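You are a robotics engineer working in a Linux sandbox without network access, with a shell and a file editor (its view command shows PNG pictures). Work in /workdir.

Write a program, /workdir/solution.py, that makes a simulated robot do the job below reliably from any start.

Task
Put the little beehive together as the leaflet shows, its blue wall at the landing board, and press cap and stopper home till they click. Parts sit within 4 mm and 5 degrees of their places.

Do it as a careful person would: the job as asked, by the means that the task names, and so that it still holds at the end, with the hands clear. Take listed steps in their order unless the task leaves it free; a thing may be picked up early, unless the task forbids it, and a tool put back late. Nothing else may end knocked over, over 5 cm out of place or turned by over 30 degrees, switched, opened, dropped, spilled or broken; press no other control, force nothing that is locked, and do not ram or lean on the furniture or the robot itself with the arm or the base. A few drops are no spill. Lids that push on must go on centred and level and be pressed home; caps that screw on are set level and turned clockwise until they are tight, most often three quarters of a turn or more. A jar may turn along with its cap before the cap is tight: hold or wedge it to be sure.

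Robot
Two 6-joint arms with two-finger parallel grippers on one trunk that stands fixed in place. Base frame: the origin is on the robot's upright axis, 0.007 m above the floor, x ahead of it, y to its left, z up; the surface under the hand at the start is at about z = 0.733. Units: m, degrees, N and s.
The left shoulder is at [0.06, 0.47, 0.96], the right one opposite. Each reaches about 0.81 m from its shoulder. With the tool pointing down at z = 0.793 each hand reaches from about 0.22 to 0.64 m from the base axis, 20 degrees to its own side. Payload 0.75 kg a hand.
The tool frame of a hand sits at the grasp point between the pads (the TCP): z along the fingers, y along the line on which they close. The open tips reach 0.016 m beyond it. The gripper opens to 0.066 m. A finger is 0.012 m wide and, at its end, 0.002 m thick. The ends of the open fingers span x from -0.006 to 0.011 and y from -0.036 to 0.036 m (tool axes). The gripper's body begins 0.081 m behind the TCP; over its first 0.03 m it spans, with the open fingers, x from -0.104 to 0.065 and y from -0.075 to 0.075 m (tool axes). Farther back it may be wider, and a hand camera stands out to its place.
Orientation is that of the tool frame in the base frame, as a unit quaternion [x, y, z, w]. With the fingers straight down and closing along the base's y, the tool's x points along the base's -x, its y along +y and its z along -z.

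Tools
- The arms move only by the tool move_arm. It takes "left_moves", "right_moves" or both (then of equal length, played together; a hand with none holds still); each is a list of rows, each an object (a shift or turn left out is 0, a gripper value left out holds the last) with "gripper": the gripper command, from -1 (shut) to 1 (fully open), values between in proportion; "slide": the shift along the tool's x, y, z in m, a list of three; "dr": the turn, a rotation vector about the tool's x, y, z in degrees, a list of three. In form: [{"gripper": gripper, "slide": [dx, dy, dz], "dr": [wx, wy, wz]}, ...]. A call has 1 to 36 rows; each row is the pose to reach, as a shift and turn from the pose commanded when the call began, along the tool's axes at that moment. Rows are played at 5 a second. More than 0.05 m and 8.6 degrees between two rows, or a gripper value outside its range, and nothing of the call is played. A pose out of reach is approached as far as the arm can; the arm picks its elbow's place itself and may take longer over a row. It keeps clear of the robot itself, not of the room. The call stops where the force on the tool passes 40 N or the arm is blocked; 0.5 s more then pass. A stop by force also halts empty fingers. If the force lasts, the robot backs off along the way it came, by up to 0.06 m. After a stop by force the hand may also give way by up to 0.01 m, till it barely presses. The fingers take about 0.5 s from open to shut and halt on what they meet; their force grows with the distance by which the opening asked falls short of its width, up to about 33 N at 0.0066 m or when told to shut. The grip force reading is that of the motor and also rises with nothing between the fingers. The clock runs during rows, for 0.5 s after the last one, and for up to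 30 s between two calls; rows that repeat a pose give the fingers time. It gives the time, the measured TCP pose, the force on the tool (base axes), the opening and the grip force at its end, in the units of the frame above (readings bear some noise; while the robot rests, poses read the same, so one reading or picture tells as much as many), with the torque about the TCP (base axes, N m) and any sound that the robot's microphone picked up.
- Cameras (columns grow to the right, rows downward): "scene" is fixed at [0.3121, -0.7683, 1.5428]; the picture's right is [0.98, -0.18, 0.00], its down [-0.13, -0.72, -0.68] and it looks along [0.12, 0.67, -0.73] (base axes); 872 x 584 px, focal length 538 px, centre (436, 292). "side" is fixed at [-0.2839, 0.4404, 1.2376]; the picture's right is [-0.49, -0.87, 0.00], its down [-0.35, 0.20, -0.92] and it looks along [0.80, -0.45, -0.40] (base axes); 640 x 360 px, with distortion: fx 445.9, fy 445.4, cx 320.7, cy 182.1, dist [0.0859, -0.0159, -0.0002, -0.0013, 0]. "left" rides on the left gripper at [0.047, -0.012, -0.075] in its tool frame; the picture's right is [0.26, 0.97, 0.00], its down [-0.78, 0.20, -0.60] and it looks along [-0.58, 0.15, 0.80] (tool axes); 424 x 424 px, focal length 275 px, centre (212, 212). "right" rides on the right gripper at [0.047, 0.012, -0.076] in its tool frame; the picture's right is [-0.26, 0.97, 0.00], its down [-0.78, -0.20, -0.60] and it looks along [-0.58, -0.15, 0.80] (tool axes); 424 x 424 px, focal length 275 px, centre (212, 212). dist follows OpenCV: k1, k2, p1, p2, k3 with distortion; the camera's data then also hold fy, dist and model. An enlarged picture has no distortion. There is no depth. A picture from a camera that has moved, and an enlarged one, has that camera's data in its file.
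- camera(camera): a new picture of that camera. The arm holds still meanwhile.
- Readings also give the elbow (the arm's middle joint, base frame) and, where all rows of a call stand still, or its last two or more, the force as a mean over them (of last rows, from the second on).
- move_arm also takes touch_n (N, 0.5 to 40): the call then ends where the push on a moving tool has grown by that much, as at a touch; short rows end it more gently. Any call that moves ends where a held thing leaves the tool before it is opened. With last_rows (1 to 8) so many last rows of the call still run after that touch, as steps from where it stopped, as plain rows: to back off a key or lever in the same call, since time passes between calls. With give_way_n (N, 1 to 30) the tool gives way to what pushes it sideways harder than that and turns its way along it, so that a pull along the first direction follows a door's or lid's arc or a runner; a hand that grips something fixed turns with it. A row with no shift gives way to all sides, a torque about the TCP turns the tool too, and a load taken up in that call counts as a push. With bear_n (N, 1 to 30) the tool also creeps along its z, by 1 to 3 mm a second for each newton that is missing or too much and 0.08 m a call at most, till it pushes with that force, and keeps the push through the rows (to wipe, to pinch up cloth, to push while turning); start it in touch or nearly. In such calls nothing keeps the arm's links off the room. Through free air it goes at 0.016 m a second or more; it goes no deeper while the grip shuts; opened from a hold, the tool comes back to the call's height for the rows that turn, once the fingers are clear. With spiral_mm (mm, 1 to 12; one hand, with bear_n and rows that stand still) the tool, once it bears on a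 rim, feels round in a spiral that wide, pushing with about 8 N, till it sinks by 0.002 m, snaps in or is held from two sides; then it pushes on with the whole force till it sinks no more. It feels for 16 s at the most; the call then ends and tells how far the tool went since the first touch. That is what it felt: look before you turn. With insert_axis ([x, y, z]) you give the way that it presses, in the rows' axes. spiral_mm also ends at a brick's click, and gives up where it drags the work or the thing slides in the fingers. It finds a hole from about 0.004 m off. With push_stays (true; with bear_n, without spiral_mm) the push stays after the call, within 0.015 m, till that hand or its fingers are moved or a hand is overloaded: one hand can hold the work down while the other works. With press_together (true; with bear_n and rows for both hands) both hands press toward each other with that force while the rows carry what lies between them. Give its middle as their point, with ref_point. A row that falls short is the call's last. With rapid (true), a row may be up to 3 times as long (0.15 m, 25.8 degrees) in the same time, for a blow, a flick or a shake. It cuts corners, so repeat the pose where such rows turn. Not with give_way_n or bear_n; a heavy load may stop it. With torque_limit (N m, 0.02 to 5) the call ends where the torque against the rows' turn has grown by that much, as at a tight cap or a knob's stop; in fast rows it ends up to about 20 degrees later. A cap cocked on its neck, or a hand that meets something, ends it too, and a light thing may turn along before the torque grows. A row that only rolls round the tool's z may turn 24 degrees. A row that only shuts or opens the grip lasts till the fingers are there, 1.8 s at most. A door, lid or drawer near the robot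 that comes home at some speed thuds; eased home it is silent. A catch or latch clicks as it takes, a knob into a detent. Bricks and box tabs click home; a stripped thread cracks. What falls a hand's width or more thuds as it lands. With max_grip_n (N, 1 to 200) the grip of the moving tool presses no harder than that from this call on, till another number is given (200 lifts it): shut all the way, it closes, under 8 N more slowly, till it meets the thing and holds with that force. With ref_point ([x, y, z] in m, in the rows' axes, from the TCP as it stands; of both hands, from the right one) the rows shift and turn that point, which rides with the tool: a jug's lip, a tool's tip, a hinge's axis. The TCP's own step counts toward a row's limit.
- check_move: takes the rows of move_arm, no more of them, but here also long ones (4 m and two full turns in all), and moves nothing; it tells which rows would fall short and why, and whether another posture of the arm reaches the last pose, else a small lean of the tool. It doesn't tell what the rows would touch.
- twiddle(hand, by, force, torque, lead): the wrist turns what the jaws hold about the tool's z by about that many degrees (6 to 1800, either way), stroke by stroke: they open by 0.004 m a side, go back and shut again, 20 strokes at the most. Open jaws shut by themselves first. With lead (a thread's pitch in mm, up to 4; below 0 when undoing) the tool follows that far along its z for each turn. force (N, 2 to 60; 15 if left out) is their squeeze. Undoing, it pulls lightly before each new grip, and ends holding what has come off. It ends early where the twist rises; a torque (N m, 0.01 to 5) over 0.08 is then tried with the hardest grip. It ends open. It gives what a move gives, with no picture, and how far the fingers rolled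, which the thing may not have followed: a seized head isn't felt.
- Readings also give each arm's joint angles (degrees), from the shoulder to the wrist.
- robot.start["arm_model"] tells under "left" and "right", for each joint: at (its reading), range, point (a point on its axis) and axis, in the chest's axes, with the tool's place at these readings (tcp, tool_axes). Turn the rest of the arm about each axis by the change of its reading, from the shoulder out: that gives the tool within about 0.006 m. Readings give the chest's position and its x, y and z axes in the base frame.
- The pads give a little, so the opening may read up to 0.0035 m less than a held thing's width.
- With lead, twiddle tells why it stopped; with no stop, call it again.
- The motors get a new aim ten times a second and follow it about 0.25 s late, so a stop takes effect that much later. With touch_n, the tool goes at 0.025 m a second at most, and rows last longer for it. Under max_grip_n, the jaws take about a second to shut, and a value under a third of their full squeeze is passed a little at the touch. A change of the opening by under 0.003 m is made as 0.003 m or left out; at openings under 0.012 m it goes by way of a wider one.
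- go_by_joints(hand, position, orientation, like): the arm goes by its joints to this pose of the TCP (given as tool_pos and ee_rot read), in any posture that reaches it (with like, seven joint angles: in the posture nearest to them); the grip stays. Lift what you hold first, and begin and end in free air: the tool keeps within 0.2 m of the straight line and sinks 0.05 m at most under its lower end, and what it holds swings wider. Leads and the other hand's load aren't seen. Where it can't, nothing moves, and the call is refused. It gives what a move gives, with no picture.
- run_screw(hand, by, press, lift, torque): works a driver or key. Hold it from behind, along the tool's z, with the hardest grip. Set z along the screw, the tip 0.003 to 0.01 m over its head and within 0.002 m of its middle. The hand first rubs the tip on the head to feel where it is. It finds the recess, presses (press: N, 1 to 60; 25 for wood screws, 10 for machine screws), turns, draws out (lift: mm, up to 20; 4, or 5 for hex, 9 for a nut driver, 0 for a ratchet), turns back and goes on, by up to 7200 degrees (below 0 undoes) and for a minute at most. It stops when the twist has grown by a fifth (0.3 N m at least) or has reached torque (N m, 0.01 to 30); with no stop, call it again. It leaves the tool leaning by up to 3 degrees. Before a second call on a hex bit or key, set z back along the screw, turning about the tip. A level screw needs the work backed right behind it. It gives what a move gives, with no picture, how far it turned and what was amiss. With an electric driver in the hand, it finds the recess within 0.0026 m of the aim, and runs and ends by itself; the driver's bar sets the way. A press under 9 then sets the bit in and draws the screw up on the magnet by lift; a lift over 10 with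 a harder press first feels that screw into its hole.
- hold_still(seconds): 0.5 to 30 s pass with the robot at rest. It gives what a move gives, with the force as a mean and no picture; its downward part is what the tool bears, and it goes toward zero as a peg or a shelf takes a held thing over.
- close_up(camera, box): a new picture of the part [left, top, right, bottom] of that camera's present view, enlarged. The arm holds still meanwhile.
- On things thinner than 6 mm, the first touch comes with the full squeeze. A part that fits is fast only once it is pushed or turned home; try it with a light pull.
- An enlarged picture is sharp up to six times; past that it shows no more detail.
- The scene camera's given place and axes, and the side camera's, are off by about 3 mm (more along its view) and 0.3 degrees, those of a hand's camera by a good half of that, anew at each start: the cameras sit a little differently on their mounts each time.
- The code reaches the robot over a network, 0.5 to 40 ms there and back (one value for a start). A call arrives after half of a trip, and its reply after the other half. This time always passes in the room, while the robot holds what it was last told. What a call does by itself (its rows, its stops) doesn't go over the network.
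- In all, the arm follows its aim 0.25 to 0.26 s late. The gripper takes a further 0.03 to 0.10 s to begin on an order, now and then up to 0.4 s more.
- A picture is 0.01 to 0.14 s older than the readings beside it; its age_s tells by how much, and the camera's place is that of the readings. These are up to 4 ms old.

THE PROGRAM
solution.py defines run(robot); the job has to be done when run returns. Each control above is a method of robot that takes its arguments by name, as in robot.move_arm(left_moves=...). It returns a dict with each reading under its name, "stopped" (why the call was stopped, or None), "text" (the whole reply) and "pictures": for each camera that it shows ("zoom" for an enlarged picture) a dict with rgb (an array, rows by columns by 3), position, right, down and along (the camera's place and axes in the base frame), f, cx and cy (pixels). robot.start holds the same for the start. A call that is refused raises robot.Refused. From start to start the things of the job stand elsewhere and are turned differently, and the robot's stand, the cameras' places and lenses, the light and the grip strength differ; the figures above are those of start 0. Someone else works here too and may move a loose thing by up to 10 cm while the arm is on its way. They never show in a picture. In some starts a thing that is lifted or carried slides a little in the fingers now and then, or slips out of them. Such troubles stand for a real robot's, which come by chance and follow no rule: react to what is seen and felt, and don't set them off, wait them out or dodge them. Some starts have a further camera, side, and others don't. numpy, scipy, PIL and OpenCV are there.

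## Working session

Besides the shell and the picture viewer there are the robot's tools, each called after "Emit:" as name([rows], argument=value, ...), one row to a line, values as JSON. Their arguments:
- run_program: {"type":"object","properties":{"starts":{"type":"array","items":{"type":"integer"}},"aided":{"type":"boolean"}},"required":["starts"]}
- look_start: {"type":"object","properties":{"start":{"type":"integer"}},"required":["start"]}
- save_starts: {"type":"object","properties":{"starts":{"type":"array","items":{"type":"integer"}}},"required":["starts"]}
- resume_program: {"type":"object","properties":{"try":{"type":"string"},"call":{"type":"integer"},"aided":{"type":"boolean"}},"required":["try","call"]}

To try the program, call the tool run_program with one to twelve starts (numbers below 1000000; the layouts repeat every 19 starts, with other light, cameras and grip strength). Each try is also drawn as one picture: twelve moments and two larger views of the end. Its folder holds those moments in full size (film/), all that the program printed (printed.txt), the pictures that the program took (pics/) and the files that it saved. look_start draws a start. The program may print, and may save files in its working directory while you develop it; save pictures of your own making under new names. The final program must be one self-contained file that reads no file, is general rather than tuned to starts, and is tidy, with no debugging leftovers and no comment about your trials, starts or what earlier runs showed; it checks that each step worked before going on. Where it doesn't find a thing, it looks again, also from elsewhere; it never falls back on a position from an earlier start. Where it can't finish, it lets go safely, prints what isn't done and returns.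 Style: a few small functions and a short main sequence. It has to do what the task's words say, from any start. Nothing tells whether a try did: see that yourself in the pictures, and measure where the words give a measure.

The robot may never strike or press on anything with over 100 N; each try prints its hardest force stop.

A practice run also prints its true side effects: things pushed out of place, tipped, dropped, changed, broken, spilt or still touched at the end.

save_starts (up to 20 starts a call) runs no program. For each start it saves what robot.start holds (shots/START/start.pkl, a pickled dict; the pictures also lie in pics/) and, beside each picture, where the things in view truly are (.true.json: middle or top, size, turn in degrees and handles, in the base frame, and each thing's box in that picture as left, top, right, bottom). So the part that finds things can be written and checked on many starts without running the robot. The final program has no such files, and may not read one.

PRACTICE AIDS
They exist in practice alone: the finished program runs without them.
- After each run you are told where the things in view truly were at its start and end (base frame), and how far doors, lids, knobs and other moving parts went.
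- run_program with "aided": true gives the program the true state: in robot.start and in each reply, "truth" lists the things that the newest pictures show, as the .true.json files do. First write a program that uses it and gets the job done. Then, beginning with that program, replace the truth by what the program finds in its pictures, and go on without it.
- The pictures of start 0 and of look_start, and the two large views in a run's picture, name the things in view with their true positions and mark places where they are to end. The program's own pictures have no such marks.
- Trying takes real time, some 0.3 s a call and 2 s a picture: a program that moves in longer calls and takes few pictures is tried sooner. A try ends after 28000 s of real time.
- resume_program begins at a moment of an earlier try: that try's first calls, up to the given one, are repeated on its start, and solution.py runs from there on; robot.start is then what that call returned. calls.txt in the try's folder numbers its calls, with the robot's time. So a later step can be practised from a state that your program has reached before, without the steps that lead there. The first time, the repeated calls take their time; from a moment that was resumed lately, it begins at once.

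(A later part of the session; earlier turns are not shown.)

```bash
cd /workdir && cat src/k_*.py
```

```text
# ---------------------------------------------------------------- drawing things within reach

FOOTING = {"floor": 115, "wall rack": 90, "roof": 120}  # how far the friction under a thing reaches from its middle (mm)
OUT_OF_REACH, PULL_COST, BARRED, STEPS = 25, 3, 500, 26
WEDGING = (18, 25, 32, 39)  # fingers that lean so far wedge a wall in its rack, so that it does not climb out


def wrists(tools):
    return tools[..., :3, 3] - HAND_LENGTH * tools[..., :3, 2]


@functools.cache
def placing_needs(place):
    """Where over the floor a wrist may be to set a part in, and at what cost."""
    part, grasps = Body(place.name, SHAPES[place.name], np.eye(4)), grasps_of(place.name)
    hive = [Body("floor", SHAPES["floor"], np.eye(4))]
    hive += [Body(done.name, SHAPES[done.name], done.seats[0]) for done in LEAFLET[:LEAFLET.index(place)]]
    hands, options = hand_balls(grasps.width + 5), []
    for seat in place.seats[:2]:
        cost = slant_cost(part, grasps.T, seat) + nearness_cost(placed(shift(z=place.drop) @ seat @ grasps.T, hands), hive)
        options.append(np.c_[wrists(shift(z=place.entry + HOVER) @ seat @ grasps.T), cost][cost < cost.min() + 5])
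    return np.unique(np.vstack(options).round(3), axis=0)


def picking_needs(bench, part, ground, options=None, chosen=True):
    """Where over its ground a wrist may be to pinch a part, and at what cost."""
    grasps, needs = grasps_of(part.name), []
    for degrees, price in options or leans(part):
        k = np.isfinite(grasps.spans(degrees)) & chosen
        tools, hands = part.T @ grasps.askew(degrees)[k], hand_balls(grasps.spans(degrees)[k] + 8)
        cost = nearness_cost(placed(tools, hands), [bench.table, *(b for b in bench.group(ground) if b is not part)])
        cost += 2 * price + twist_cost(part, grasps.T[k], tools) * (not options) + 4 * (1 + tools[:, 2, 2]) ** 2
        needs.append(np.c_[wrists(inv(ground.T) @ tools), cost][cost < 2 * OUT_OF_REACH])
    return np.unique(np.vstack(needs).round(3), axis=0)


def reach_cost(arms, needs, poses):
    """For each pose of a level ground, how hard it is for the arms to meet all these needs."""
    if len(poses) > 2000:
        return np.concatenate([reach_cost(arms, needs, half) for half in np.array_split(poses, 2)])
    shoulders = np.array([arm.shoulder for arm in arms]) - poses[:, None, :3, 3]
    shoulders, total = np.float32(shoulders @ poses[:, :3, :3]), 0
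    for options in map(np.float32, needs):
        at = options[:, :3]
        span = np.sqrt((shoulders ** 2).sum(2)[..., None] + (at ** 2).sum(1) - 2 * shoulders @ at.T)
        span += 2.3 * np.maximum(shoulders[:1, :, 2:] - at[:, 2] + 0.02, 0) ** 2  # the upper arm does not go below the level
        over = np.maximum(span - 0.545, 0)
        total += (options[:, 3] + np.where(span < 0.592, (over / 0.028) ** 2, OUT_OF_REACH + 300 * (over - 0.04))).min((1, 2), initial=1e4)
    return total


class Handle:
    """A place by which an arm can drag a thing, with all its grips and the cost of taking each of them now."""

    def __init__(self, bench, ground, arm, part, options, costs, here):
        grasps = grasps_of(part.name)
        self.arm, self.part, self.point = arm, part, (inv(ground.T) @ part.T @ grasps.at[here.argmax()])[:3, 3]
        fitting = np.isfinite([grasps.spans(lean) for lean, _ in options]) & here
        self.costs, self.grips = costs[fitting], [(k, options[j][0]) for j, k in zip(*np.nonzero(fitting))]
        self.holds = np.vstack([inv(ground.T) @ part.T @ grasps.askew(lean)[k] for (lean, _), k in zip(options, fitting)])
        self.needs = picking_needs(bench, part, ground, options, here)

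    def best_grip(self, poses, obstacles):
        """The best grip to begin with, how many of these poses it reaches, and how many all grips together reach."""
        postures = backward(self.arm.shoulder, poses @ self.holds[:, None])
        clear = np.isfinite(strain(postures))
        clear[clear] = room(self.arm.balls(postures[clear], 30), obstacles) > 8 * MM
        reached = np.cumprod(clear, 1).sum(1)
        best = np.argmin(self.costs + (reached < len(poses)) * PULL_COST + 10 / (reached + 0.01))
        return (self.arm, self.part, *self.grips[best]), reached[best], np.cumprod(clear.sum(0) > 2).sum()


def drag_handles(bench, ground):
    """The best places by which a thing can be dragged."""
    parts, found = [body for body in bench.group(ground) if body.name.endswith(("floor", "roof", "wall", "rack", "board"))], []
    for part, arm in itertools.product(parts, bench.arms):
        options, places = [(degrees, price / 3) for degrees, price in leans(part)], grasps_of(part.name).at[:, :3, 3]
        if racked(part):
            options = [(int(sign * slant - lean_of(part)), (slant - WEDGING[0]) / 3) for slant in WEDGING for sign in (-1, 1)]
        costs = np.array([pick_costs(bench, arm, part, 0, [option])[0] for option in options])
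        for here in (places == np.unique(places, axis=0)[:, None]).all(2):
            found.append((costs[:, here].min(), arm, part, options, costs, here))
    return [Handle(bench, ground, *rest) for cost, *rest in sorted(found, key=first)[:10] if np.isfinite(cost)]


def spots(poses, points):
    """Where over the table these points of a stack of frames are, as complex numbers."""
    return ((poses[..., :2, :3] @ points[..., None])[..., 0] + poses[..., :2, 3]) @ [1, 1j]


def drawn(ground, poses, points, steps):
    """The poses that a thing comes to when a point of it is drawn by a short step."""
    hand = spots(poses, points)
    lever = hand - spots(poses, ground.shape.middle)
    swing = (lever.conj() * steps).imag / ((FOOTING[ground.name] * MM) ** 2 + np.abs(lever) ** 2)
    origin, M = hand * (1 - np.exp(1j * swing)) + steps, np.zeros_like(poses) + np.eye(4)
    M[..., :3, :3], M[..., 0, 3], M[..., 1, 3] = about("z", swing), origin.real, origin.imag
    return M @ poses


def trail(ground, point, steps):
    return np.array(list(itertools.accumulate(steps, lambda T, step: drawn(ground, T, point, step), initial=ground.T))[1:])


class Hindrances:
    """The things on the table and the mat's edge (None), as a dragged thing meets them, with the price of each."""

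    def __init__(self, bench, ground, movable):
        self.rim = outline(ground.shape, ground.T)
        self.bodies = [None, *(body for body in bench.resting(*bench.group(ground)) if not body.base)]
        maps = [distances(footprint(body.shape, [body.T])) if body else bench.mat_room() for body in self.bodies]
        self.maps = np.int8(np.clip(np.stack(maps, -1), -99, 99))
        self.prices = np.array([3 + min(least_pick_cost(bench, body), BARRED) + (body.shape.radius / (38 * MM)) ** 2
                                if body in movable else BARRED for body in self.bodies])
        self.elbow_room = [40 if body in movable and body.shape.radius < 0.1 else 0 for body in self.bodies]
        self.at_first = self.gaps(ground.T)

    def gaps(self, poses):
        return self.maps[cells(placed(np.float32(poses), self.rim))].min(-2)

    def met(self, poses, step):
        """Which of them are in the way to these poses, and which would be too near if the thing stayed there."""
        gaps = self.gaps(poses)
        return gaps < np.minimum(self.at_first - 4 + step / 2, 12), gaps < np.minimum(self.at_first - 4, self.elbow_room)


def spread_drags(ground, handles, hindrances, random):
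    """Grows the ways to drag a thing step by step. Gives for each pose its handle, its way, its cost and what has to go."""
    choice = np.repeat(np.arange(len(handles)), 12)
    poses, course = np.tile(ground.T, (len(choice), 1, 1)), np.arange(len(choice)) * 30 * DEG
    struck, ways = np.zeros((len(choice), 1), bool), np.zeros((len(choice), STEPS), int)
    points, effort, seen = np.array([handle.point for handle in handles]), np.zeros(len(choice)), np.zeros(0)
    toil = PULL_COST + (points - ground.shape.middle)[choice, 2] / (60 * MM)
    for step in range(STEPS):
        k = np.repeat(np.arange(len(choice)), 12000 // max(len(choice), 1))
        choice, course, effort, ways = choice[k], course[k] + random.normal(0, 0.35, len(k)), effort[k], ways[k]
        poses = drawn(ground, poses[k], points[choice], 15 * MM * np.exp(1j * course))
        middles, (passing, staying) = spots(poses, ground.shape.middle), hindrances.met(poses, step)
        pushing = np.cos(course - np.angle(middles - spots(poses, points[choice])))
        struck, toil = struck[k] | passing, toil[k] + 0.1 + 0.04 * step + 0.3 * np.maximum(pushing, 0)
        yaws, prices = np.arctan2(poses[:, 1, 0], poses[:, 0, 0]), struck @ hindrances.prices
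        marks = np.c_[middles.real, middles.imag, yaws, course, choice, prices] / [0.01, 0.01, 0.08, 1.5, 1, 5]
        marks = np.rint(marks) @ 200.0 ** np.arange(6)
        k = np.argsort(toil + 0.3 * effort)
        k = k[np.unique(marks[k], return_index=True)[1]]
        k = random.permutation(k[(prices[k] < BARRED) & ~np.isin(marks[k], seen)])[:4000]
        for j, handle in enumerate(handles):
            mine = k[choice[k] == j]
            effort[mine] = np.maximum(effort[mine], reach_cost([handle.arm], [handle.needs], poses[mine]))
        k = k[effort[k] < OUT_OF_REACH]
        choice, course, effort, ways, poses, struck, toil = (values[k] for values in (choice, course, effort, ways, poses, struck, toil))
        ways[:, step:], seen = len(seen) + np.arange(len(k))[:, None], np.r_[seen, marks[k]]
        yield poses, choice, ways, toil + 0.3 * effort + (struck | staying[k]) @ hindrances.prices, struck | staying[k]


def later_pick_cost(bench, part, site):
    """How hard a part will be to pick up once the hive stands at this site."""
    later = copy.copy(bench)
    later.bodies = [Body("hive", HIVE, site), *(body for body in bench.bodies if body.name not in ("floor", part.name))]
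    return least_pick_cost(later, part)


class Goal:
    """What a thing is dragged for: a quick estimate of what its poses cost, and a check of the pose that it has."""

    def __init__(self, ground, estimate, enough, check=lambda: 0):
        self.ground, self.estimate, self.enough, self.check = ground, estimate, enough, check

    def cost(self, bench, T):
        group, now = bench.group(self.ground), self.ground.T
        move(group, T)
        checked = self.check()
        move(group, now)
        return max(checked, self.estimate(T[None])[0])


def plan_drag(bench, goal, movable):
    """The best way to drag a thing; None if there is no need or no gain.

    Gives the first grip, the poses of the whole way, how many of them that grip reaches, and the loose things in the way.
    """
    ground, now = goal.ground, goal.cost(bench, goal.ground.T)
    if now < goal.enough or not (handles := drag_handles(bench, ground)):
        return None
    hindrances = Hindrances(bench, ground, movable)
    poses, choice, ways, cost, struck = map(np.concatenate, zip(*spread_drags(ground, handles, hindrances, bench.random)))
    after = goal.estimate(poses)
    near = lambda k: np.linalg.norm((poses - poses[k])[:, :2, ::3] * [0.15, 1], axis=(1, 2)) < 22 * MM
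    for _ in range(120):
        if (cost + after).min(initial=now) >= 0.9 * now:
            break
        end = np.argmin(cost + after)
        way, loose = np.unique(ways[end]), list(itertools.compress(hindrances.bodies, struck[end]))
        grip, reached, covered = handles[choice[end]].best_grip(poses[way], [TRUNK, *bench.resting(*bench.group(ground), *loose)])
        if (stuck := max(covered, reached) if reached > 1 else reached) < len(way):
            cost[(near(way[stuck])[ways] if stuck > 2 else ways == way[stuck]).any(1) & (choice == choice[end])] = np.inf
        elif (truly := goal.cost(bench, poses[end])) > after[end] + 2:
            after = np.maximum(after, truly * near(end))
        else:
            log('   drag plan', ground.name, 'merit %.1f from %.1f' % (truly, now), offset(ground.T, poses[end])[[0, 1, 5]] * SC[[0, 1, 5]], reached, 'of', len(way), 'try', _, len(poses), [b.name for b in loose])
            return grip, poses[way], reached, loose
    return None


def pull(arm, ground, holds, stage, lead):
    """Takes the finger tips through some spots, by the first of the holds that reaches; gives where the thing should get to."""
    start, handle = spots(arm.T, PINCH * MM), apply(holds[0], PINCH * MM)
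    steps = np.diff([start, *stage])
    ahead = start - spots(ground.T, handle) + lead * steps / np.abs(steps)
    tools = np.array([pose((at.real, at.imag, -MM)) for at in ahead]) @ trail(ground, handle, steps) @ holds[:, None]
    tools = tools[np.argmin(np.maximum(np.linalg.norm(wrists(tools) - arm.shoulder, axis=2).max(1), 0.59))]
    arm.follow([arm.joints_for(T) for a, b in zip([arm.T, *tools], tools) for T in line(a, b, 8, 4)], free=False)
    log('   pulled', arm.force, 'gap', arm.gap, 'lead', lead * 1e3, 'short', np.round((stage[-1] - spots(arm.T, PINCH * MM)) * 1e3))
    arm.follow([arm.q], free=False)
    end = spots(arm.T, PINCH * MM)
    short = ((stage[-1] - end) * abs(steps[-1]) / steps[-1]).real
    return trail(ground, handle, np.full(4, (end - start) / 4))[-1], np.clip(lead + 0.8 * short, 0, 25 * MM)


def drag(bench, ground, grip, poses):
    """Pinches a thing and draws it over the mat by stages, looking after each; the wrist turns along with it."""
    arm, part, k, lean = grip
    grasps, lead = grasps_of(part.name), 5 * MM
    park(bench, bench.other(arm))
    slant = lean_of(part) + lean if racked(part) else lean
    pinch(bench, arm, part, k, lean)
    slants = np.linspace(np.copysign(WEDGING[0], slant), slant, 5) - lean_of(part) if racked(part) else np.linspace(0, slant, 5)
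    holds = inv(ground.T) @ part.T @ np.array([grasps.askew(degrees)[k] for degrees in slants])
    way = spots(poses @ holds[0], PINCH * MM)
    for stage in np.split(way, range(2, len(way), 4)):
        T, lead = pull(arm, ground, holds, stage, lead)
        move(bench.group(ground), T)
        locate(bench, ground, [T @ shift(y=y) for y in ((0, -15, 15, -30, 30) if racked(part) else (0,))])
    let_go(bench, arm, part)
    locate(bench, ground, [ground.T @ shift(y=y) for y in (0, -15, 15, -30, 30)])
    log('   DRAGGED', offset(poses[-1], ground.T) * SC)


# ---------------------------------------------------------------- making room

def free_seats(bench, arm, part, attitude, swept):
    """Poses on the bare mat, clear of the swept area and apart from each other, that suit a part, with their costs."""
    taken = np.any([footprint(body.shape, [body.T]) for body in bench.resting(part)], 0)
    spare = np.minimum(np.minimum(distances(swept) - 10, distances(taken)), bench.mat_room() - 15 + part.shape.radius / (6 * MM))
    turned = [bench.table.T @ turn("z", heading(part.T @ inv(attitude)) + yaw) @ attitude for yaw in range(-90, 91, 15)]
    seats = (np.array([pose(spot) for spot in GROUND[::4, ::4][spare[::4, ::4] > 20]])[:, None] @ turned).reshape(-1, 4, 4)
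    gap = spare[cells(placed(np.float32(seats), outline(part.shape, attitude)))].min(1)
    few = bench.random.permutation(np.nonzero(gap > 12)[0])[:3000]
    seats, gap, model = seats[few], gap[few], Body(part.name, part.shape, turned[0])
    cost = reach_cost([arm], [picking_needs(bench, model, bench.table)], seats @ inv(model.T) @ bench.table.T)
    cost += (np.maximum(50 - gap, 0) / 25) ** 2 + np.linalg.norm((seats - part.T) * [0.3, 0.3, 0.3, 4], axis=(1, 2))
    for _ in range(30):
        if cost.min(initial=np.inf) < 15:
            k = cost.argmin()
            yield cost[k], seats[k]
            cost[np.linalg.norm((seats - seats[k]) * ([part.shape.radius / 2] * 3 + [1]), axis=(1, 2)) < 40 * MM] = np.inf


def waiting_place(bench, part, swept, site):
    """The spot on the table from which a part can best be fetched later, with the cost of putting it there."""
    grasps, best = grasps_of(part.name), (np.inf, None)
    attitudes = [max(lying(part.shape), key=lambda T: T[2, :3] @ part.T[2, :3]), attitudes_of(part.name, fallen=False)[0]]
    builder = min(bench.arms, key=lambda arm: np.linalg.norm(arm.shoulder - site[:3, 3]))
    for arm in [part.base] if part.base in bench.arms else [builder, bench.other(builder)]:
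        holds, widths, picks = ((arm.hold[None], np.array([arm.gap]), np.zeros(1)) if arm.held is part
                                else (grasps.T, grasps.width, pick_costs(bench, arm, part)[0]))
        picks += HAND_OVER_COST * (arm is not builder)
        few = picks < picks.min() + 6
        for cost, seat in itertools.chain(*(free_seats(bench, arm, part, attitude, swept) for attitude in attitudes)):
            if cost + picks.min() < best[0]:
                place = Place(part.name, [seat], entry=10)
                cost += (picks[few] + place_costs(bench, arm, part, place, holds[few], widths[few])[0]).min()
                if cost < best[0]:
                    best = min(best, (cost + later_pick_cost(bench, Body(part.name, part.shape, seat), site), place), key=first)
    return best


def set_aside(bench, part, swept, site):
    """Gets a loose thing out of the swept area and out of the hive's shadow; tells whether it was moved."""
    cost, place = waiting_place(bench, part, swept, site)
    if part.name == "roof" and not part.base and cost > 8:
        goal, away = picking_goal(bench, part, site), distances(swept)
        overlap = lambda poses: np.maximum(20 - away[cells(placed(np.float32(poses), outline(part.shape, part.T)))].min(1), 0)
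        if bring(bench, Goal(part, lambda poses: goal.estimate(poses) + 2 * overlap(poses), 10, goal.check), swept):
            return True
    if place:
        put_down(bench, fetch(bench, part, place), place)
    return place is not None


def fetch_hemmed_in(bench, swept, site):
    """Moves the loose parts that would be much harder to get at once the hive stands at this site."""
    for part in bench.loose():
        if later_pick_cost(bench, part, site) > least_pick_cost(bench, part) + 5:
            set_aside(bench, part, swept, site)


def bring(bench, goal, reserved=False):
    """Drags a thing, in as many pulls as are of use, to where its pose has the least cost; tells whether it was moved."""
    ground, movable, moved = goal.ground, bench.loose(), False
    for _ in range(8):
        if not (plan := plan_drag(bench, goal, movable)):
            break
        grip, poses, reached, loose = plan
        swept, site = footprint(ground.shape, poses) | reserved, poses[-1] if ground is bench.floor else bench.floor.T
        for part in sorted(loose, key=lambda body: (body.shape.radius < 0.1, body.name == "roof", least_pick_cost(bench, body))):
            if not set_aside(bench, part, swept, site):
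                movable.remove(part)
                break
        else:
            if ground is bench.floor:
                fetch_hemmed_in(bench, swept, site)
            drag(bench, ground, grip, poses[:reached])
            moved = True
    return moved


def picking_goal(bench, ground, site):
    """To get at the roof, or at all the walls in their rack, with the hive at this site."""
    parts = bench.group(ground)[1:] or [ground]
    needs = [picking_needs(bench, part, ground) for part in parts]
    ground.home = ground.T if ground.home is None else ground.home
    return Goal(ground, lambda poses: reach_cost(bench.arms, needs, poses) + racked(parts[0]) * straying_cost(ground, poses), 10,
                lambda: sum(min(later_pick_cost(bench, part, site), OUT_OF_REACH) for part in parts))


def rack_way(bench):
    """A map of where the wall rack would be drawn if the hive were out of the way."""
    without = copy.copy(bench)
    without.bodies = bench.resting(bench.floor)
    plans = [plan_drag(without, picking_goal(without, rack, np.eye(4)), without.loose()) for rack in bench.named("wall rack")]
    return footprint(SHAPES["wall rack"], [T for plan in plans if plan for T in plan[1]])


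def bring_hive(bench, part, place):
    """Sees to it that the arms get to the hive's empty places, this one above all, and to the parts round it."""
    floor, needs = bench.floor, [placing_needs(empty) for empty in LEAFLET if not empty.part]
    reach = lambda poses: 1.5 * reach_cost(bench.arms, needs, poses)
    check = lambda: 2 * min(OUT_OF_REACH, *map(np.min, onward_costs(bench, part, place, 0).values()))
    if len(bench.group(floor)) > 1:
        bring(bench, Goal(floor, reach, 1.8 * OUT_OF_REACH, check))
    else:
        away = distances(rack_way(bench))
        bring(bench, Goal(floor, lambda poses: reach(poses) + np.maximum(160 - away[cells(poses[:, :3, 3])], 0) / 2, 26, check))
        fetch_hemmed_in(bench, footprint(floor.shape, [floor.T]), floor.T)


def draw_clear(bench, part):
    """Presses on a flat part that the fingers cannot get round, and draws it to where they can."""
    others, mat, ends = bench.resting(part), bench.mat_room(), []
    for length, angle in itertools.product((25, 45, 70), range(0, 360, 30)):
        way = np.array(line(part.T, shift(*turn("z", angle)[:3, 0] * length) @ part.T, 5, 5))
        spare = room(placed(np.array([part.T, *way]), part.shape.balls), others, 5 * MM)
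        if spare.min() > spare[0] - MM and mat[cells(apply(way[-1], part.shape.middle))] > 15:
            moved = Body(part.name, part.shape, way[-1])
            ends.append((later_pick_cost(bench, moved, bench.floor.T) + length / 100, way[-1] @ inv(part.T)))
    cost, step = min(ends, key=first, default=(np.inf, None))
    if cost + PULL_COST < least_pick_cost(bench, part):
        tools = np.array([pose(top_of(part), T[:3, :3]) @ shift(*-PINCH) for T in meeting_poses()[:300]])
        costs = np.array([tightness(bench, arm, part, np.array([tools, step @ tools, shift(z=30) @ tools]), np.zeros(len(tools)))
                          for arm in bench.arms]) + 5 * (1 + tools[:, 2, 2])
        if np.isfinite(costs.min()):
            arm = bench.arms[costs.min(1).argmin()]
            park(bench, bench.other(arm))
            touch_top(bench, arm, part, tools[costs.min(0).argmin(), :3, :3])
            pressed = shift(z=-6) @ arm.T
            arm.follow([arm.joints_for(T) for T in (pressed, *line(pressed, step @ pressed, 5, 5))], free=False)
            arm.glide(shift(z=30) @ arm.T)
            locate(bench, part, line(part.T, step @ part.T, 15, 5)[::-1])


def bring_part(bench, part):
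    """Gets a part to where it can be picked up."""
    ground = part.base or part
    if ground not in bench.arms and ground.name in ("wall rack", "roof"):
        bring(bench, picking_goal(bench, ground, bench.floor.T))
    if not part.base and least_pick_cost(bench, part) > 8:
        draw_clear(bench, part)


def straying_cost(body, poses):
    """The cost of leaving a thing that is no part of the hive away from where it stood."""
    away = np.linalg.norm((poses - body.home) @ np.r_[body.shape.middle, 1], axis=1) / (30 * MM)
    turned = np.linalg.norm((poses - body.home)[:, :2, 0], axis=1) / (18 * DEG)
    excess = np.maximum(np.maximum(away, turned) - 1, 0)
    return np.minimum(12 * excess, 4) + 0.3 * excess


def put_rack_back(bench):
    """Slides the emptied wall rack back to where it stood."""
    for rack in bench.named("wall rack"):
        if rack.home is not None:
            bring(bench, Goal(rack, lambda poses: 10 * straying_cost(rack, poses), 35))
```

```bash
cd /workdir && cat exp/devkit.py exp/go.py ed.py lq
```

```text
import pickle,time,os,sys,traceback
np.set_printoptions(precision=1,suppress=True,linewidth=220)
SC=np.array([1e3]*3+[1/DEG]*3)
_T0=time.time()
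def log(*a):
    with open('log.txt','a') as f: __import__('builtins').print(f'[{PX.n if PX else 0} {time.time()-_T0:.0f}]',*a,file=f)
PX=None
class Proxy:
    def __init__(s,r,n=0): s.r=r; s.start=r.start; s.Refused=r.Refused; s.n=n; s.last=r.start
    def __getattr__(s,k):
        if k.startswith('__'): raise AttributeError(k)
        def f(**kw):
            s.n+=1; o=getattr(s.r,k)(**kw)
            if 'clock' in o: s.last=o
            extra=[l for l in o['text'].split('\n') if l and 'joints allow' not in l and not l.startswith(('clock','left_','right_','chest','stops so far'))]
            if extra and k not in('camera','close_up'): log(k,extra)
            return o
        return f
NAMES={'hive floor':'floor','blue front wall':'blue wall','white back wall':'white wall','end wall':'end wall','yellow entrance slide':'yellow slide','green vent slide':'green slide','comb frame':'frame','black feeder':'feeder','sugar slab':'slab','crown board':'crown board','queen cage':'cage','hive roof':'roof'}
def from_truth(bench,TT):
    B=[]
    for t in TT:
        n=NAMES[t['name']]; S=SHAPES[n]
        B.append(Body(n,S,pose(t['centre'])@turn('z',t['yaw'])@turn('x',-90 if t['tilt']==90 else t['tilt'])@pose(-S.middle)))
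    g=lambda n:[b for b in B if b.name==n][0]
    wr=Body('wall rack',SHAPES['wall rack'],g('blue wall').T@shift(z=-6)); fr=Body('frame rack',SHAPES['frame rack'],g('slab').T@shift(z=-6))
    bench.table.T=shift(z=g('floor').T[2,3]/MM)
    for b in B:
        if 'wall' in b.name: b.base=wr
        if b.name in('frame','slab','feeder') and b.T[2,3]>bench.table.T[2,3]+0.003: b.base=fr
    bench.bodies=B+[wr,fr]
def overlay(view,bodies,others=(),k=1,spacing=4):
    im=cv2.resize(view.rgb,None,fx=k,fy=k,interpolation=cv2.INTER_CUBIC)
    px=visible_edges(view,bodies,others,spacing)[1]
    for p in (px+0.5)*k-0.5: cv2.circle(im,(int(p[0]*16),int(p[1]*16)),8,(255,0,255),-1,cv2.LINE_AA,4)
    return im
_shoot,_look=Bench.shoot,Bench.look
SHOTS=[]
def shoot_(s,*a,**k):
    v=_shoot(s,*a,**k); SHOTS.append(v); return v
def slim(v): return dict(rgb=cv2.imencode('.png',v.rgb)[1],T=v.T,f=v.f,c=v.centre)
def look_(s,part,*a,**k):
    SHOTS.clear(); b4={o:o.T for o in s.arms}; P={b:b.T for b in s.bodies}; t=time.process_time()
    sup=_look(s,part,*a,**k)
    log('look',part.name,'%.2f/%d'%sup[part],'moved',offset(P[part],part.T)*SC,*[f'{o.side} {offset(b4[o],o.T)*SC}' for o in s.arms if np.abs(offset(b4[o],o.T)*SC).max()>0.5],len(SHOTS),'views','all %.2f'%(sum(a*n for a,n in sup.values())/max(1,sum(n for a,n in sup.values()))),'cpu %.1f'%(time.process_time()-t))
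    rb=[b for arm in s.arms for b in arm.bodies()]
    pickle.dump(dict(views=[slim(v) for v in SHOTS],bodies=[(b.name,b.T,P[b]) for b in s.bodies],part=s.bodies.index(part),robot=[(b.name,b.T) for b in rb],truth=PX.last.get('truth')),open(f'look{PX.n:04d}.pkl','wb'))
    return sup
Bench.shoot,Bench.look=shoot_,look_
_settle=Arm.settle
def settle_(s,T,*a,**k):
    n=PX.n; r=_settle(s,T,*a,**k); log('settle',s.side,PX.n-n,'calls miss %.2f'%r,offset(s.T,T)*SC); return r
Arm.settle=settle_
class _P(pickle.Pickler):
    def persistent_id(s,o):
        if isinstance(o,Proxy): return 'robot'
        if isinstance(o,Shape): return next((k for k,v in {**SHAPES,'TABLE':TABLE}.items() if v is o))
        if isinstance(o,type) and globals().get(o.__name__) is o: return 'class '+o.__name__
class _U(pickle.Unpickler):
    def persistent_load(s,k): return PX if k=='robot' else globals()[k[6:]] if k.startswith('class ') else {**SHAPES,'TABLE':TABLE}[k]
def snap(bench,tag=''):
    log('SNAP',tag,'call',PX.n,'clock',PX.last['clock']); _P(open(f'snap{PX.n:04d}.pkl','wb')).dump((PX.n,bench,[(p.base,p.part) for p in LEAFLET]))
def begin(robot,resume=None):
    global PX
    PX=Proxy(robot)
    if resume:
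        PX.n,bench,L=_U(open(resume,'rb')).load()
        for p,l in zip(LEAFLET,L): p.base,p.part=l
        return bench
    return Bench(PX)
def state(arm,tag,T=None): log(tag,arm.side,'gap %.1f'%arm.gap,'F',arm.force,'grip',PX.last[arm.side+'_grasp_force'],'' if T is None else offset(arm.T,T)*SC)
_find=Search.go_on
def find(s,owner,view):
    t=time.process_time(); m=_find(s,owner,view); b=s.body
    log('find',b.name,owner.side,m,'%.2f'%s.merit,b.middle*1e3,'%.0f'%heading(b.T),'tilt %.0f'%(np.arccos(np.clip(b.T[2,2],-1,1))/DEG),'cpu %.1f'%(time.process_time()-t)); return m
Search.go_on=find
_glance=Bench.glance
def dump(s,P=None,part=0):
    rb=[b for arm in s.arms for b in arm.bodies()]
    pickle.dump(dict(views=[slim(v) for v in SHOTS],bodies=[(b.name,b.T,(P or {}).get(b,b.T)) for b in s.bodies],part=part,robot=[(b.name,b.T) for b in rb],truth=PX.last.get('truth')),open(f'look{PX.n:04d}.pkl','wb'))
def glance_(s,o):
    SHOTS.clear(); b4=getattr(o,'T',None); v=_glance(s,o)
    log('glance',o.side,'' if b4 is None else offset(b4,o.T)*SC); dump(s); return v
Bench.glance=glance_
def _wrap(name,fmt):
    f=globals()[name]
    def g(*a,**k):
        log(name.upper(),*fmt(*a,**k)); return f(*a,**k)
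    globals()[name]=g
def _gd(G): return f'at {apply(G,PINCH*MM)*1e3} z {G[:3,2]} y {G[:3,1]}'
_wrap('pinch',lambda b,arm,part,k,lean=0:(arm.side,part.name,'lean %d'%lean,_gd(G:=grasps_of(part.name).askew(lean)[k]),grasps_of(part.name).spans(lean)[k],'q',backward(arm.shoulder,part.T@G)/DEG))
_wrap('seize',lambda arm,part,at:(arm.side,'gap %.1f'%arm.gap))
_wrap('set_in',lambda b,arm,pl:(arm.side,pl.name,_gd(arm.hold)))
def lay_truth(bench):
    from_truth(bench,PX.start['truth']); F=pickle.load(open('/workdir/v/floors.pkl','rb')); n=min(F,key=lambda k:np.linalg.norm(F[k]-bench.named('floor')[0].middle))
    for k,T in pickle.load(open('/workdir/v/lay.pkl','rb'))[n].items(): bench.bodies.append(Body(k,SHAPES[k],T))
_follow=Arm.follow
def follow_(s,postures,gap=None,free=True):
    d=dict(side=s.side,q0=s.q.copy(),aim0=s.aim,postures=np.array(postures),bands=s.friction.bands.copy(),free=free,held=s.held and s.held.name,sh=s.shoulder)
    r=_follow(s,postures,gap,free)
    d.update(n=PX.n,q1=s.q.copy(),aim=s.aim,ja=PX.last.get(s.side+'_joint angles'),F=s.force)
    with open('follow.pkl','ab') as f: pickle.dump(d,f)
    return r
Arm.follow=follow_
RES=None
UPTO=17
_run,_Bench,_fill,_survey=run,Bench,fill,survey
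_wrap('set_aside',lambda b,p,*s:(p.name,)); _wrap('recover',lambda b:()); _wrap('touch_top',lambda b,a,p,t:(p.name,t[:,2]))
_print=print
def print(*a): log('PRINT',*a); _print(str(a[0])[:90])
def fill(bench,place):
    if place.part: return
    snap(bench,f'FILL {LEAFLET.index(place)} {place.name}'); _fill(bench,place)
def run(robot):
    bench=begin(robot,RES)
    try:
        if RES or persist(bench,survey):
            for place in LEAFLET[:UPTO]:
                if not persist(bench,fill,place): break
        snap(bench,'TIDY')
        for step in (empty_hands,put_rack_back,stand_back): persist(bench,step)
        snap(bench,'END')
        print('missing %s'%[p.name for p in LEAFLET if not p.part][:3])
    except Exception: log('CRASH',traceback.format_exc()); snap(bench,'crash'); raise
def sub(p,a,b,n=1):
    s=open(p).read(); assert a in s,(p,a); open(p,'w').write(s.replace(a,b) if n==0 else s.replace(a,b,n))
def cut(p,a,b,new):
    s=open(p).read(); i=s.index(a); j=s.index(b,i) if b else len(s); open(p,'w').write(s[:i]+new+s[j:])
A,B,C,D,E,F,G,H,I,J,K,L=['src/%s.py'%n for n in 'a_geometry b_parts c_vision d_kinematics e_arm f_bench g_ways h_finding i_grasps j_handling k_dragging l_main'.split()]
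#!/bin/bash
# lq RUN [from [to]]: short log
awk -v a=${2:-0} -v b=${3:-99999} '{n=substr($1,2)+0} n>=a&&n<=b' runs/$1/log.txt | sed 's/,\? \?"[a-z]* joints allow[^"]*"//' | grep -v "move_arm \[\]\|\] settle\|\] find\|\] glance\|SEIZE\|  down \| press \|\] look .* 0\.[2-9][0-9]/" | sed 's/ at \[.*//; s/  */ /g; s/ call [0-9]* clock.*//; s/ cpu.*//; s/\(\.[0-9]\)[0-9]\{3,\}/\1/g' | cut -c1-${W:-150}
```

View /workdir/start0/pics/000_scene.png

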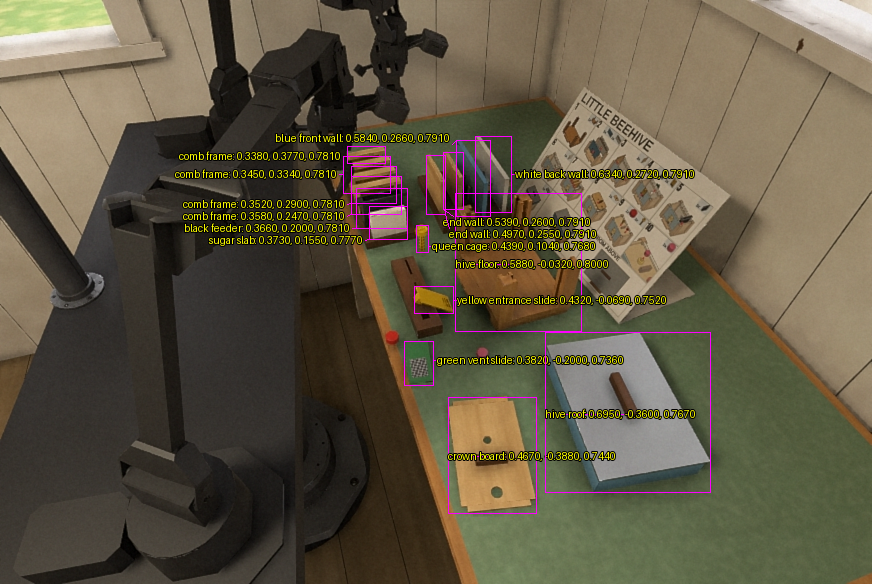

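```bash
cd /workdir && ./lq 031_start128 | head -150; ls runs | tail -20
```

```text
[81 71] SNAP FILL 0 white wall
[81 78] drag plan wall rack merit 4.6 from 40.0 [ -4.6 -22.6 14. ] 3 of 3 try 0 31826 []
[81 82] drag plan floor merit 22.0 from 319.3 [-95.7 -63.5 -2.8] 8 of 8 try 0 64959 ['yellow slide', 'cage', 'green slide', 'cap']
[81 82] SET_ASIDE cage
[86 90] PINCH right cage lean 0
[115 110] SET_ASIDE yellow slide
[117 113] PINCH right yellow slide lean 0
[132 124] move_arm ['stopped in row 5 (right hand): the held thing left the tool; the commanded pose is now the measured one']
[132 124] PRINT stopped in row 5 (right hand): the held thing left the tool; the commanded pose is now the measured one
[132 124] RECOVER
[151 141] SNAP FILL 0 white wall
[151 145] drag plan wall rack merit 4.6 from 40.0 [ -4.1 -20.1 13.8] 3 of 3 try 0 32334 []
[151 148] drag plan floor merit 21.9 from 317.9 [-96. -62.5 -3. ] 8 of 8 try 0 63483 ['green slide', 'cap', 'yellow slide']
[151 149] SET_ASIDE yellow slide
[154 155] PINCH right yellow slide lean 0
[184 175] SET_ASIDE green slide
[185 179] PINCH right green slide lean 0
[214 204] SET_ASIDE cap
[216 207] PINCH right cap lean 0
[244 232] PINCH right floor lean 0
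[257 245] pulled [10.3 7.2 -6.4] gap 27.7 lead 5.0 short (2-0j)
[266 253] pulled [10.4 4.9 -6.3] gap 27.7 lead 4.1 short (3+2j)
[275 260] pulled [ 9.8 4.7 -6.3] gap 27.7 lead 1.7 short 2j
[292 274] DRAGGED [-2.7 1.4 -0.1 0. 0. 2.3]
[292 279] drag plan wall rack merit 4.7 from 40.4 [ -4.4 -20.5 13.9] 3 of 3 try 0 29067 []
[293 283] PINCH left end wall lean 18
[309 296] pulled [-9.1 12.4 4.2] gap 10.3 lead 5.0 short (-8-9j)
[318 306] pulled [-8.6 13. 3.1] gap 10.3 lead 13.9 short (-8-2j)
[335 320] DRAGGED [10.3 3.7 -0.5 0. 0. -1.9]
[338 323] PINCH left white wall lean 9
[363 349] PINCH right white wall lean 0
[380 372] SET_IN right white wall
[406 392] mouth [ 2.2 0.1 102.1 0.1 -0.5 -0.4] -2.0 [0. 0.]
[420 401] mouth [-0.6 0.5 98. 0.3 -0.2 0. ] -6.6 [-1.3 -0. ]
[434 413] SEATED white wall [-0.4 0.9 -0. ] [ 0.5 -0.1 0. ] False
[434 413] SNAP FILL 1 blue wall
[437 418] PINCH left blue wall lean 0
[459 439] PINCH right blue wall lean 0
[475 457] SET_IN right blue wall
[495 479] mouth [-0.9 -0. 98.1 0.1 0. -0.1] -6.7 [0. 0.]
[509 491] SEATED blue wall [-0.1 1.1 -0.3] [-0.2 -0.1 -0.1] False
[509 491] SNAP FILL 2 end wall
[511 496] PINCH left end wall lean 0
[536 523] PINCH right end wall lean 0
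[554 541] SET_IN right end wall
[579 566] mouth [ 0.6 0.9 102.4 0.3 -0.4 -0.1] -2.2 [0. 0.]
[592 574] mouth [ 1.7 -1.3 103.8 -0.1 -0.5 0.3] -1.0 [-0.4 -0.5]
[611 585] mouth [ 0.3 0.3 96.1 0.1 -0.5 -0.2] -8.7 [-1.2 0.5]
[625 595] SEATED end wall [ 0.3 -0.3 0.1] [ 0. -0.1 -0.1] False
[625 595] SNAP FILL 3 end wall
[627 600] PINCH left end wall lean 0
[650 619] PINCH right end wall lean 0
[669 637] SET_IN right end wall
[692 655] mouth [ 0. -0.2 96. -0.1 -0.1 -0.1] -8.8 [0. 0.]
[706 666] SEATED end wall [-0.4 -0.1 0.2] [-0.1 -0.2 -0. ] False
[706 666] SNAP FILL 4 yellow slide
[708 668] PINCH right yellow slide lean 0
[726 684] PINCH left yellow slide lean 0
[746 708] PINCH right yellow slide lean 0
[762 725] SET_IN right yellow slide
[785 746] mouth [-0.3 7. 41.4 2.6 -0.8 -0.1] -6.1 [0. 0.]
[796 755] look yellow slide 0.15/206 moved [ 0. -7. -32. -1. -1.3 -0.2] 4 views all 0.47
[799 757] look yellow slide 0.05/192 moved [-0.5 -0.4 0.1 0.1 -0.3 0. ] 3 views all 0.43
[802 759] look yellow slide 0.07/194 moved [ 0.3 0.1 0.1 0.2 -0.3 -0.2] 3 views all 0.44
[802 759] PRINT the yellow slide is not where it was
[802 759] RECOVER
[811 766] look yellow slide 0.02/194 moved [ 1.7 3.2 -2.2 -0.7 0.4 -0.1] 3 views all 0.45
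[833 790] SNAP FILL 4 yellow slide
[836 793] PINCH right yellow slide lean 0
[856 812] PINCH left yellow slide lean 0
[873 833] PINCH right yellow slide lean 0
[891 852] SET_IN right yellow slide
[918 874] mouth [ 1.5 -0. 40. 0.9 -0.2 -0.5] -7.9 [0. 0.]
[932 885] SEATED yellow slide [-0.2 -0.3 7.8] [-1.3 -0.6 -0.8] False
[932 885] PRINT the yellow slide does not sit right
[932 885] RECOVER
[941 894] SNAP FILL 4 yellow slide
[944 896] PINCH right yellow slide lean 0
[954 904] look yellow slide 0.19/318 moved [-0.2 0. 0.1 0. -0. -0. ] 4 views all 0.48
[966 916] SET_IN right yellow slide
[984 932] mouth [ 0.2 -0.3 38.9 0.8 -0.2 -0.1] -9.0 [0. 0.]
[998 942] SEATED yellow slide [ 0.1 0.7 -0.2] [-0.6 0.5 -0.2] False
[998 942] SNAP FILL 5 green slide
[1000 944] PINCH right green slide lean 0
[1017 957] SET_IN right green slide
[1037 977] mouth [ 0.6 -0. 48.3 0.1 0.1 0. ] -6.7 [0. 0.]
[1051 987] SEATED green slide [ 0.7 -0.2 0.2] [ 0.4 -0.3 0.2] False
[1051 987] SNAP FILL 6 feeder
[1053 992] PINCH left feeder lean 0
[1077 1011] move_arm ['stopped in row 4 (left hand): the held thing left the tool; the commanded pose is now the measured one']
[1077 1011] PRINT stopped in row 4 (left hand): the held thing left the tool; the commanded pose is now the measured one
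[1077 1011] RECOVER
[1094 1029] SNAP FILL 6 feeder
[1097 1032] PRINT the feeder is out of reach
[1097 1032] RECOVER
[1102 1036] SNAP FILL 6 feeder
[1105 1040] PRINT the feeder is out of reach
[1105 1040] RECOVER
[1108 1042] SNAP FILL 6 feeder
[1111 1045] PRINT the feeder is out of reach
[1111 1045] RECOVER
[1114 1047] SNAP FILL 6 feeder
[1117 1050] PRINT the feeder is out of reach
[1117 1050] RECOVER
[1120 1052] SNAP FILL 6 feeder
[1123 1055] PRINT the feeder is out of reach
[1123 1055] RECOVER
[1126 1057] SNAP FILL 6 feeder
[1129 1060] PRINT the feeder is out of reach
[1129 1060] SNAP TIDY
[1129 1060] SNAP END
[1129 1060] PRINT missing ['feeder', 'slab', 'frame']
022_start97
022_start98
022_start99
023_start105
023_start106
023_start107
023_start108
023_start109
023_start110
023_start111
023_start112
023_start113
025_start100
025_start107
026_start100
026_start107
030_start100
030_start98
031_start114
031_start128
```

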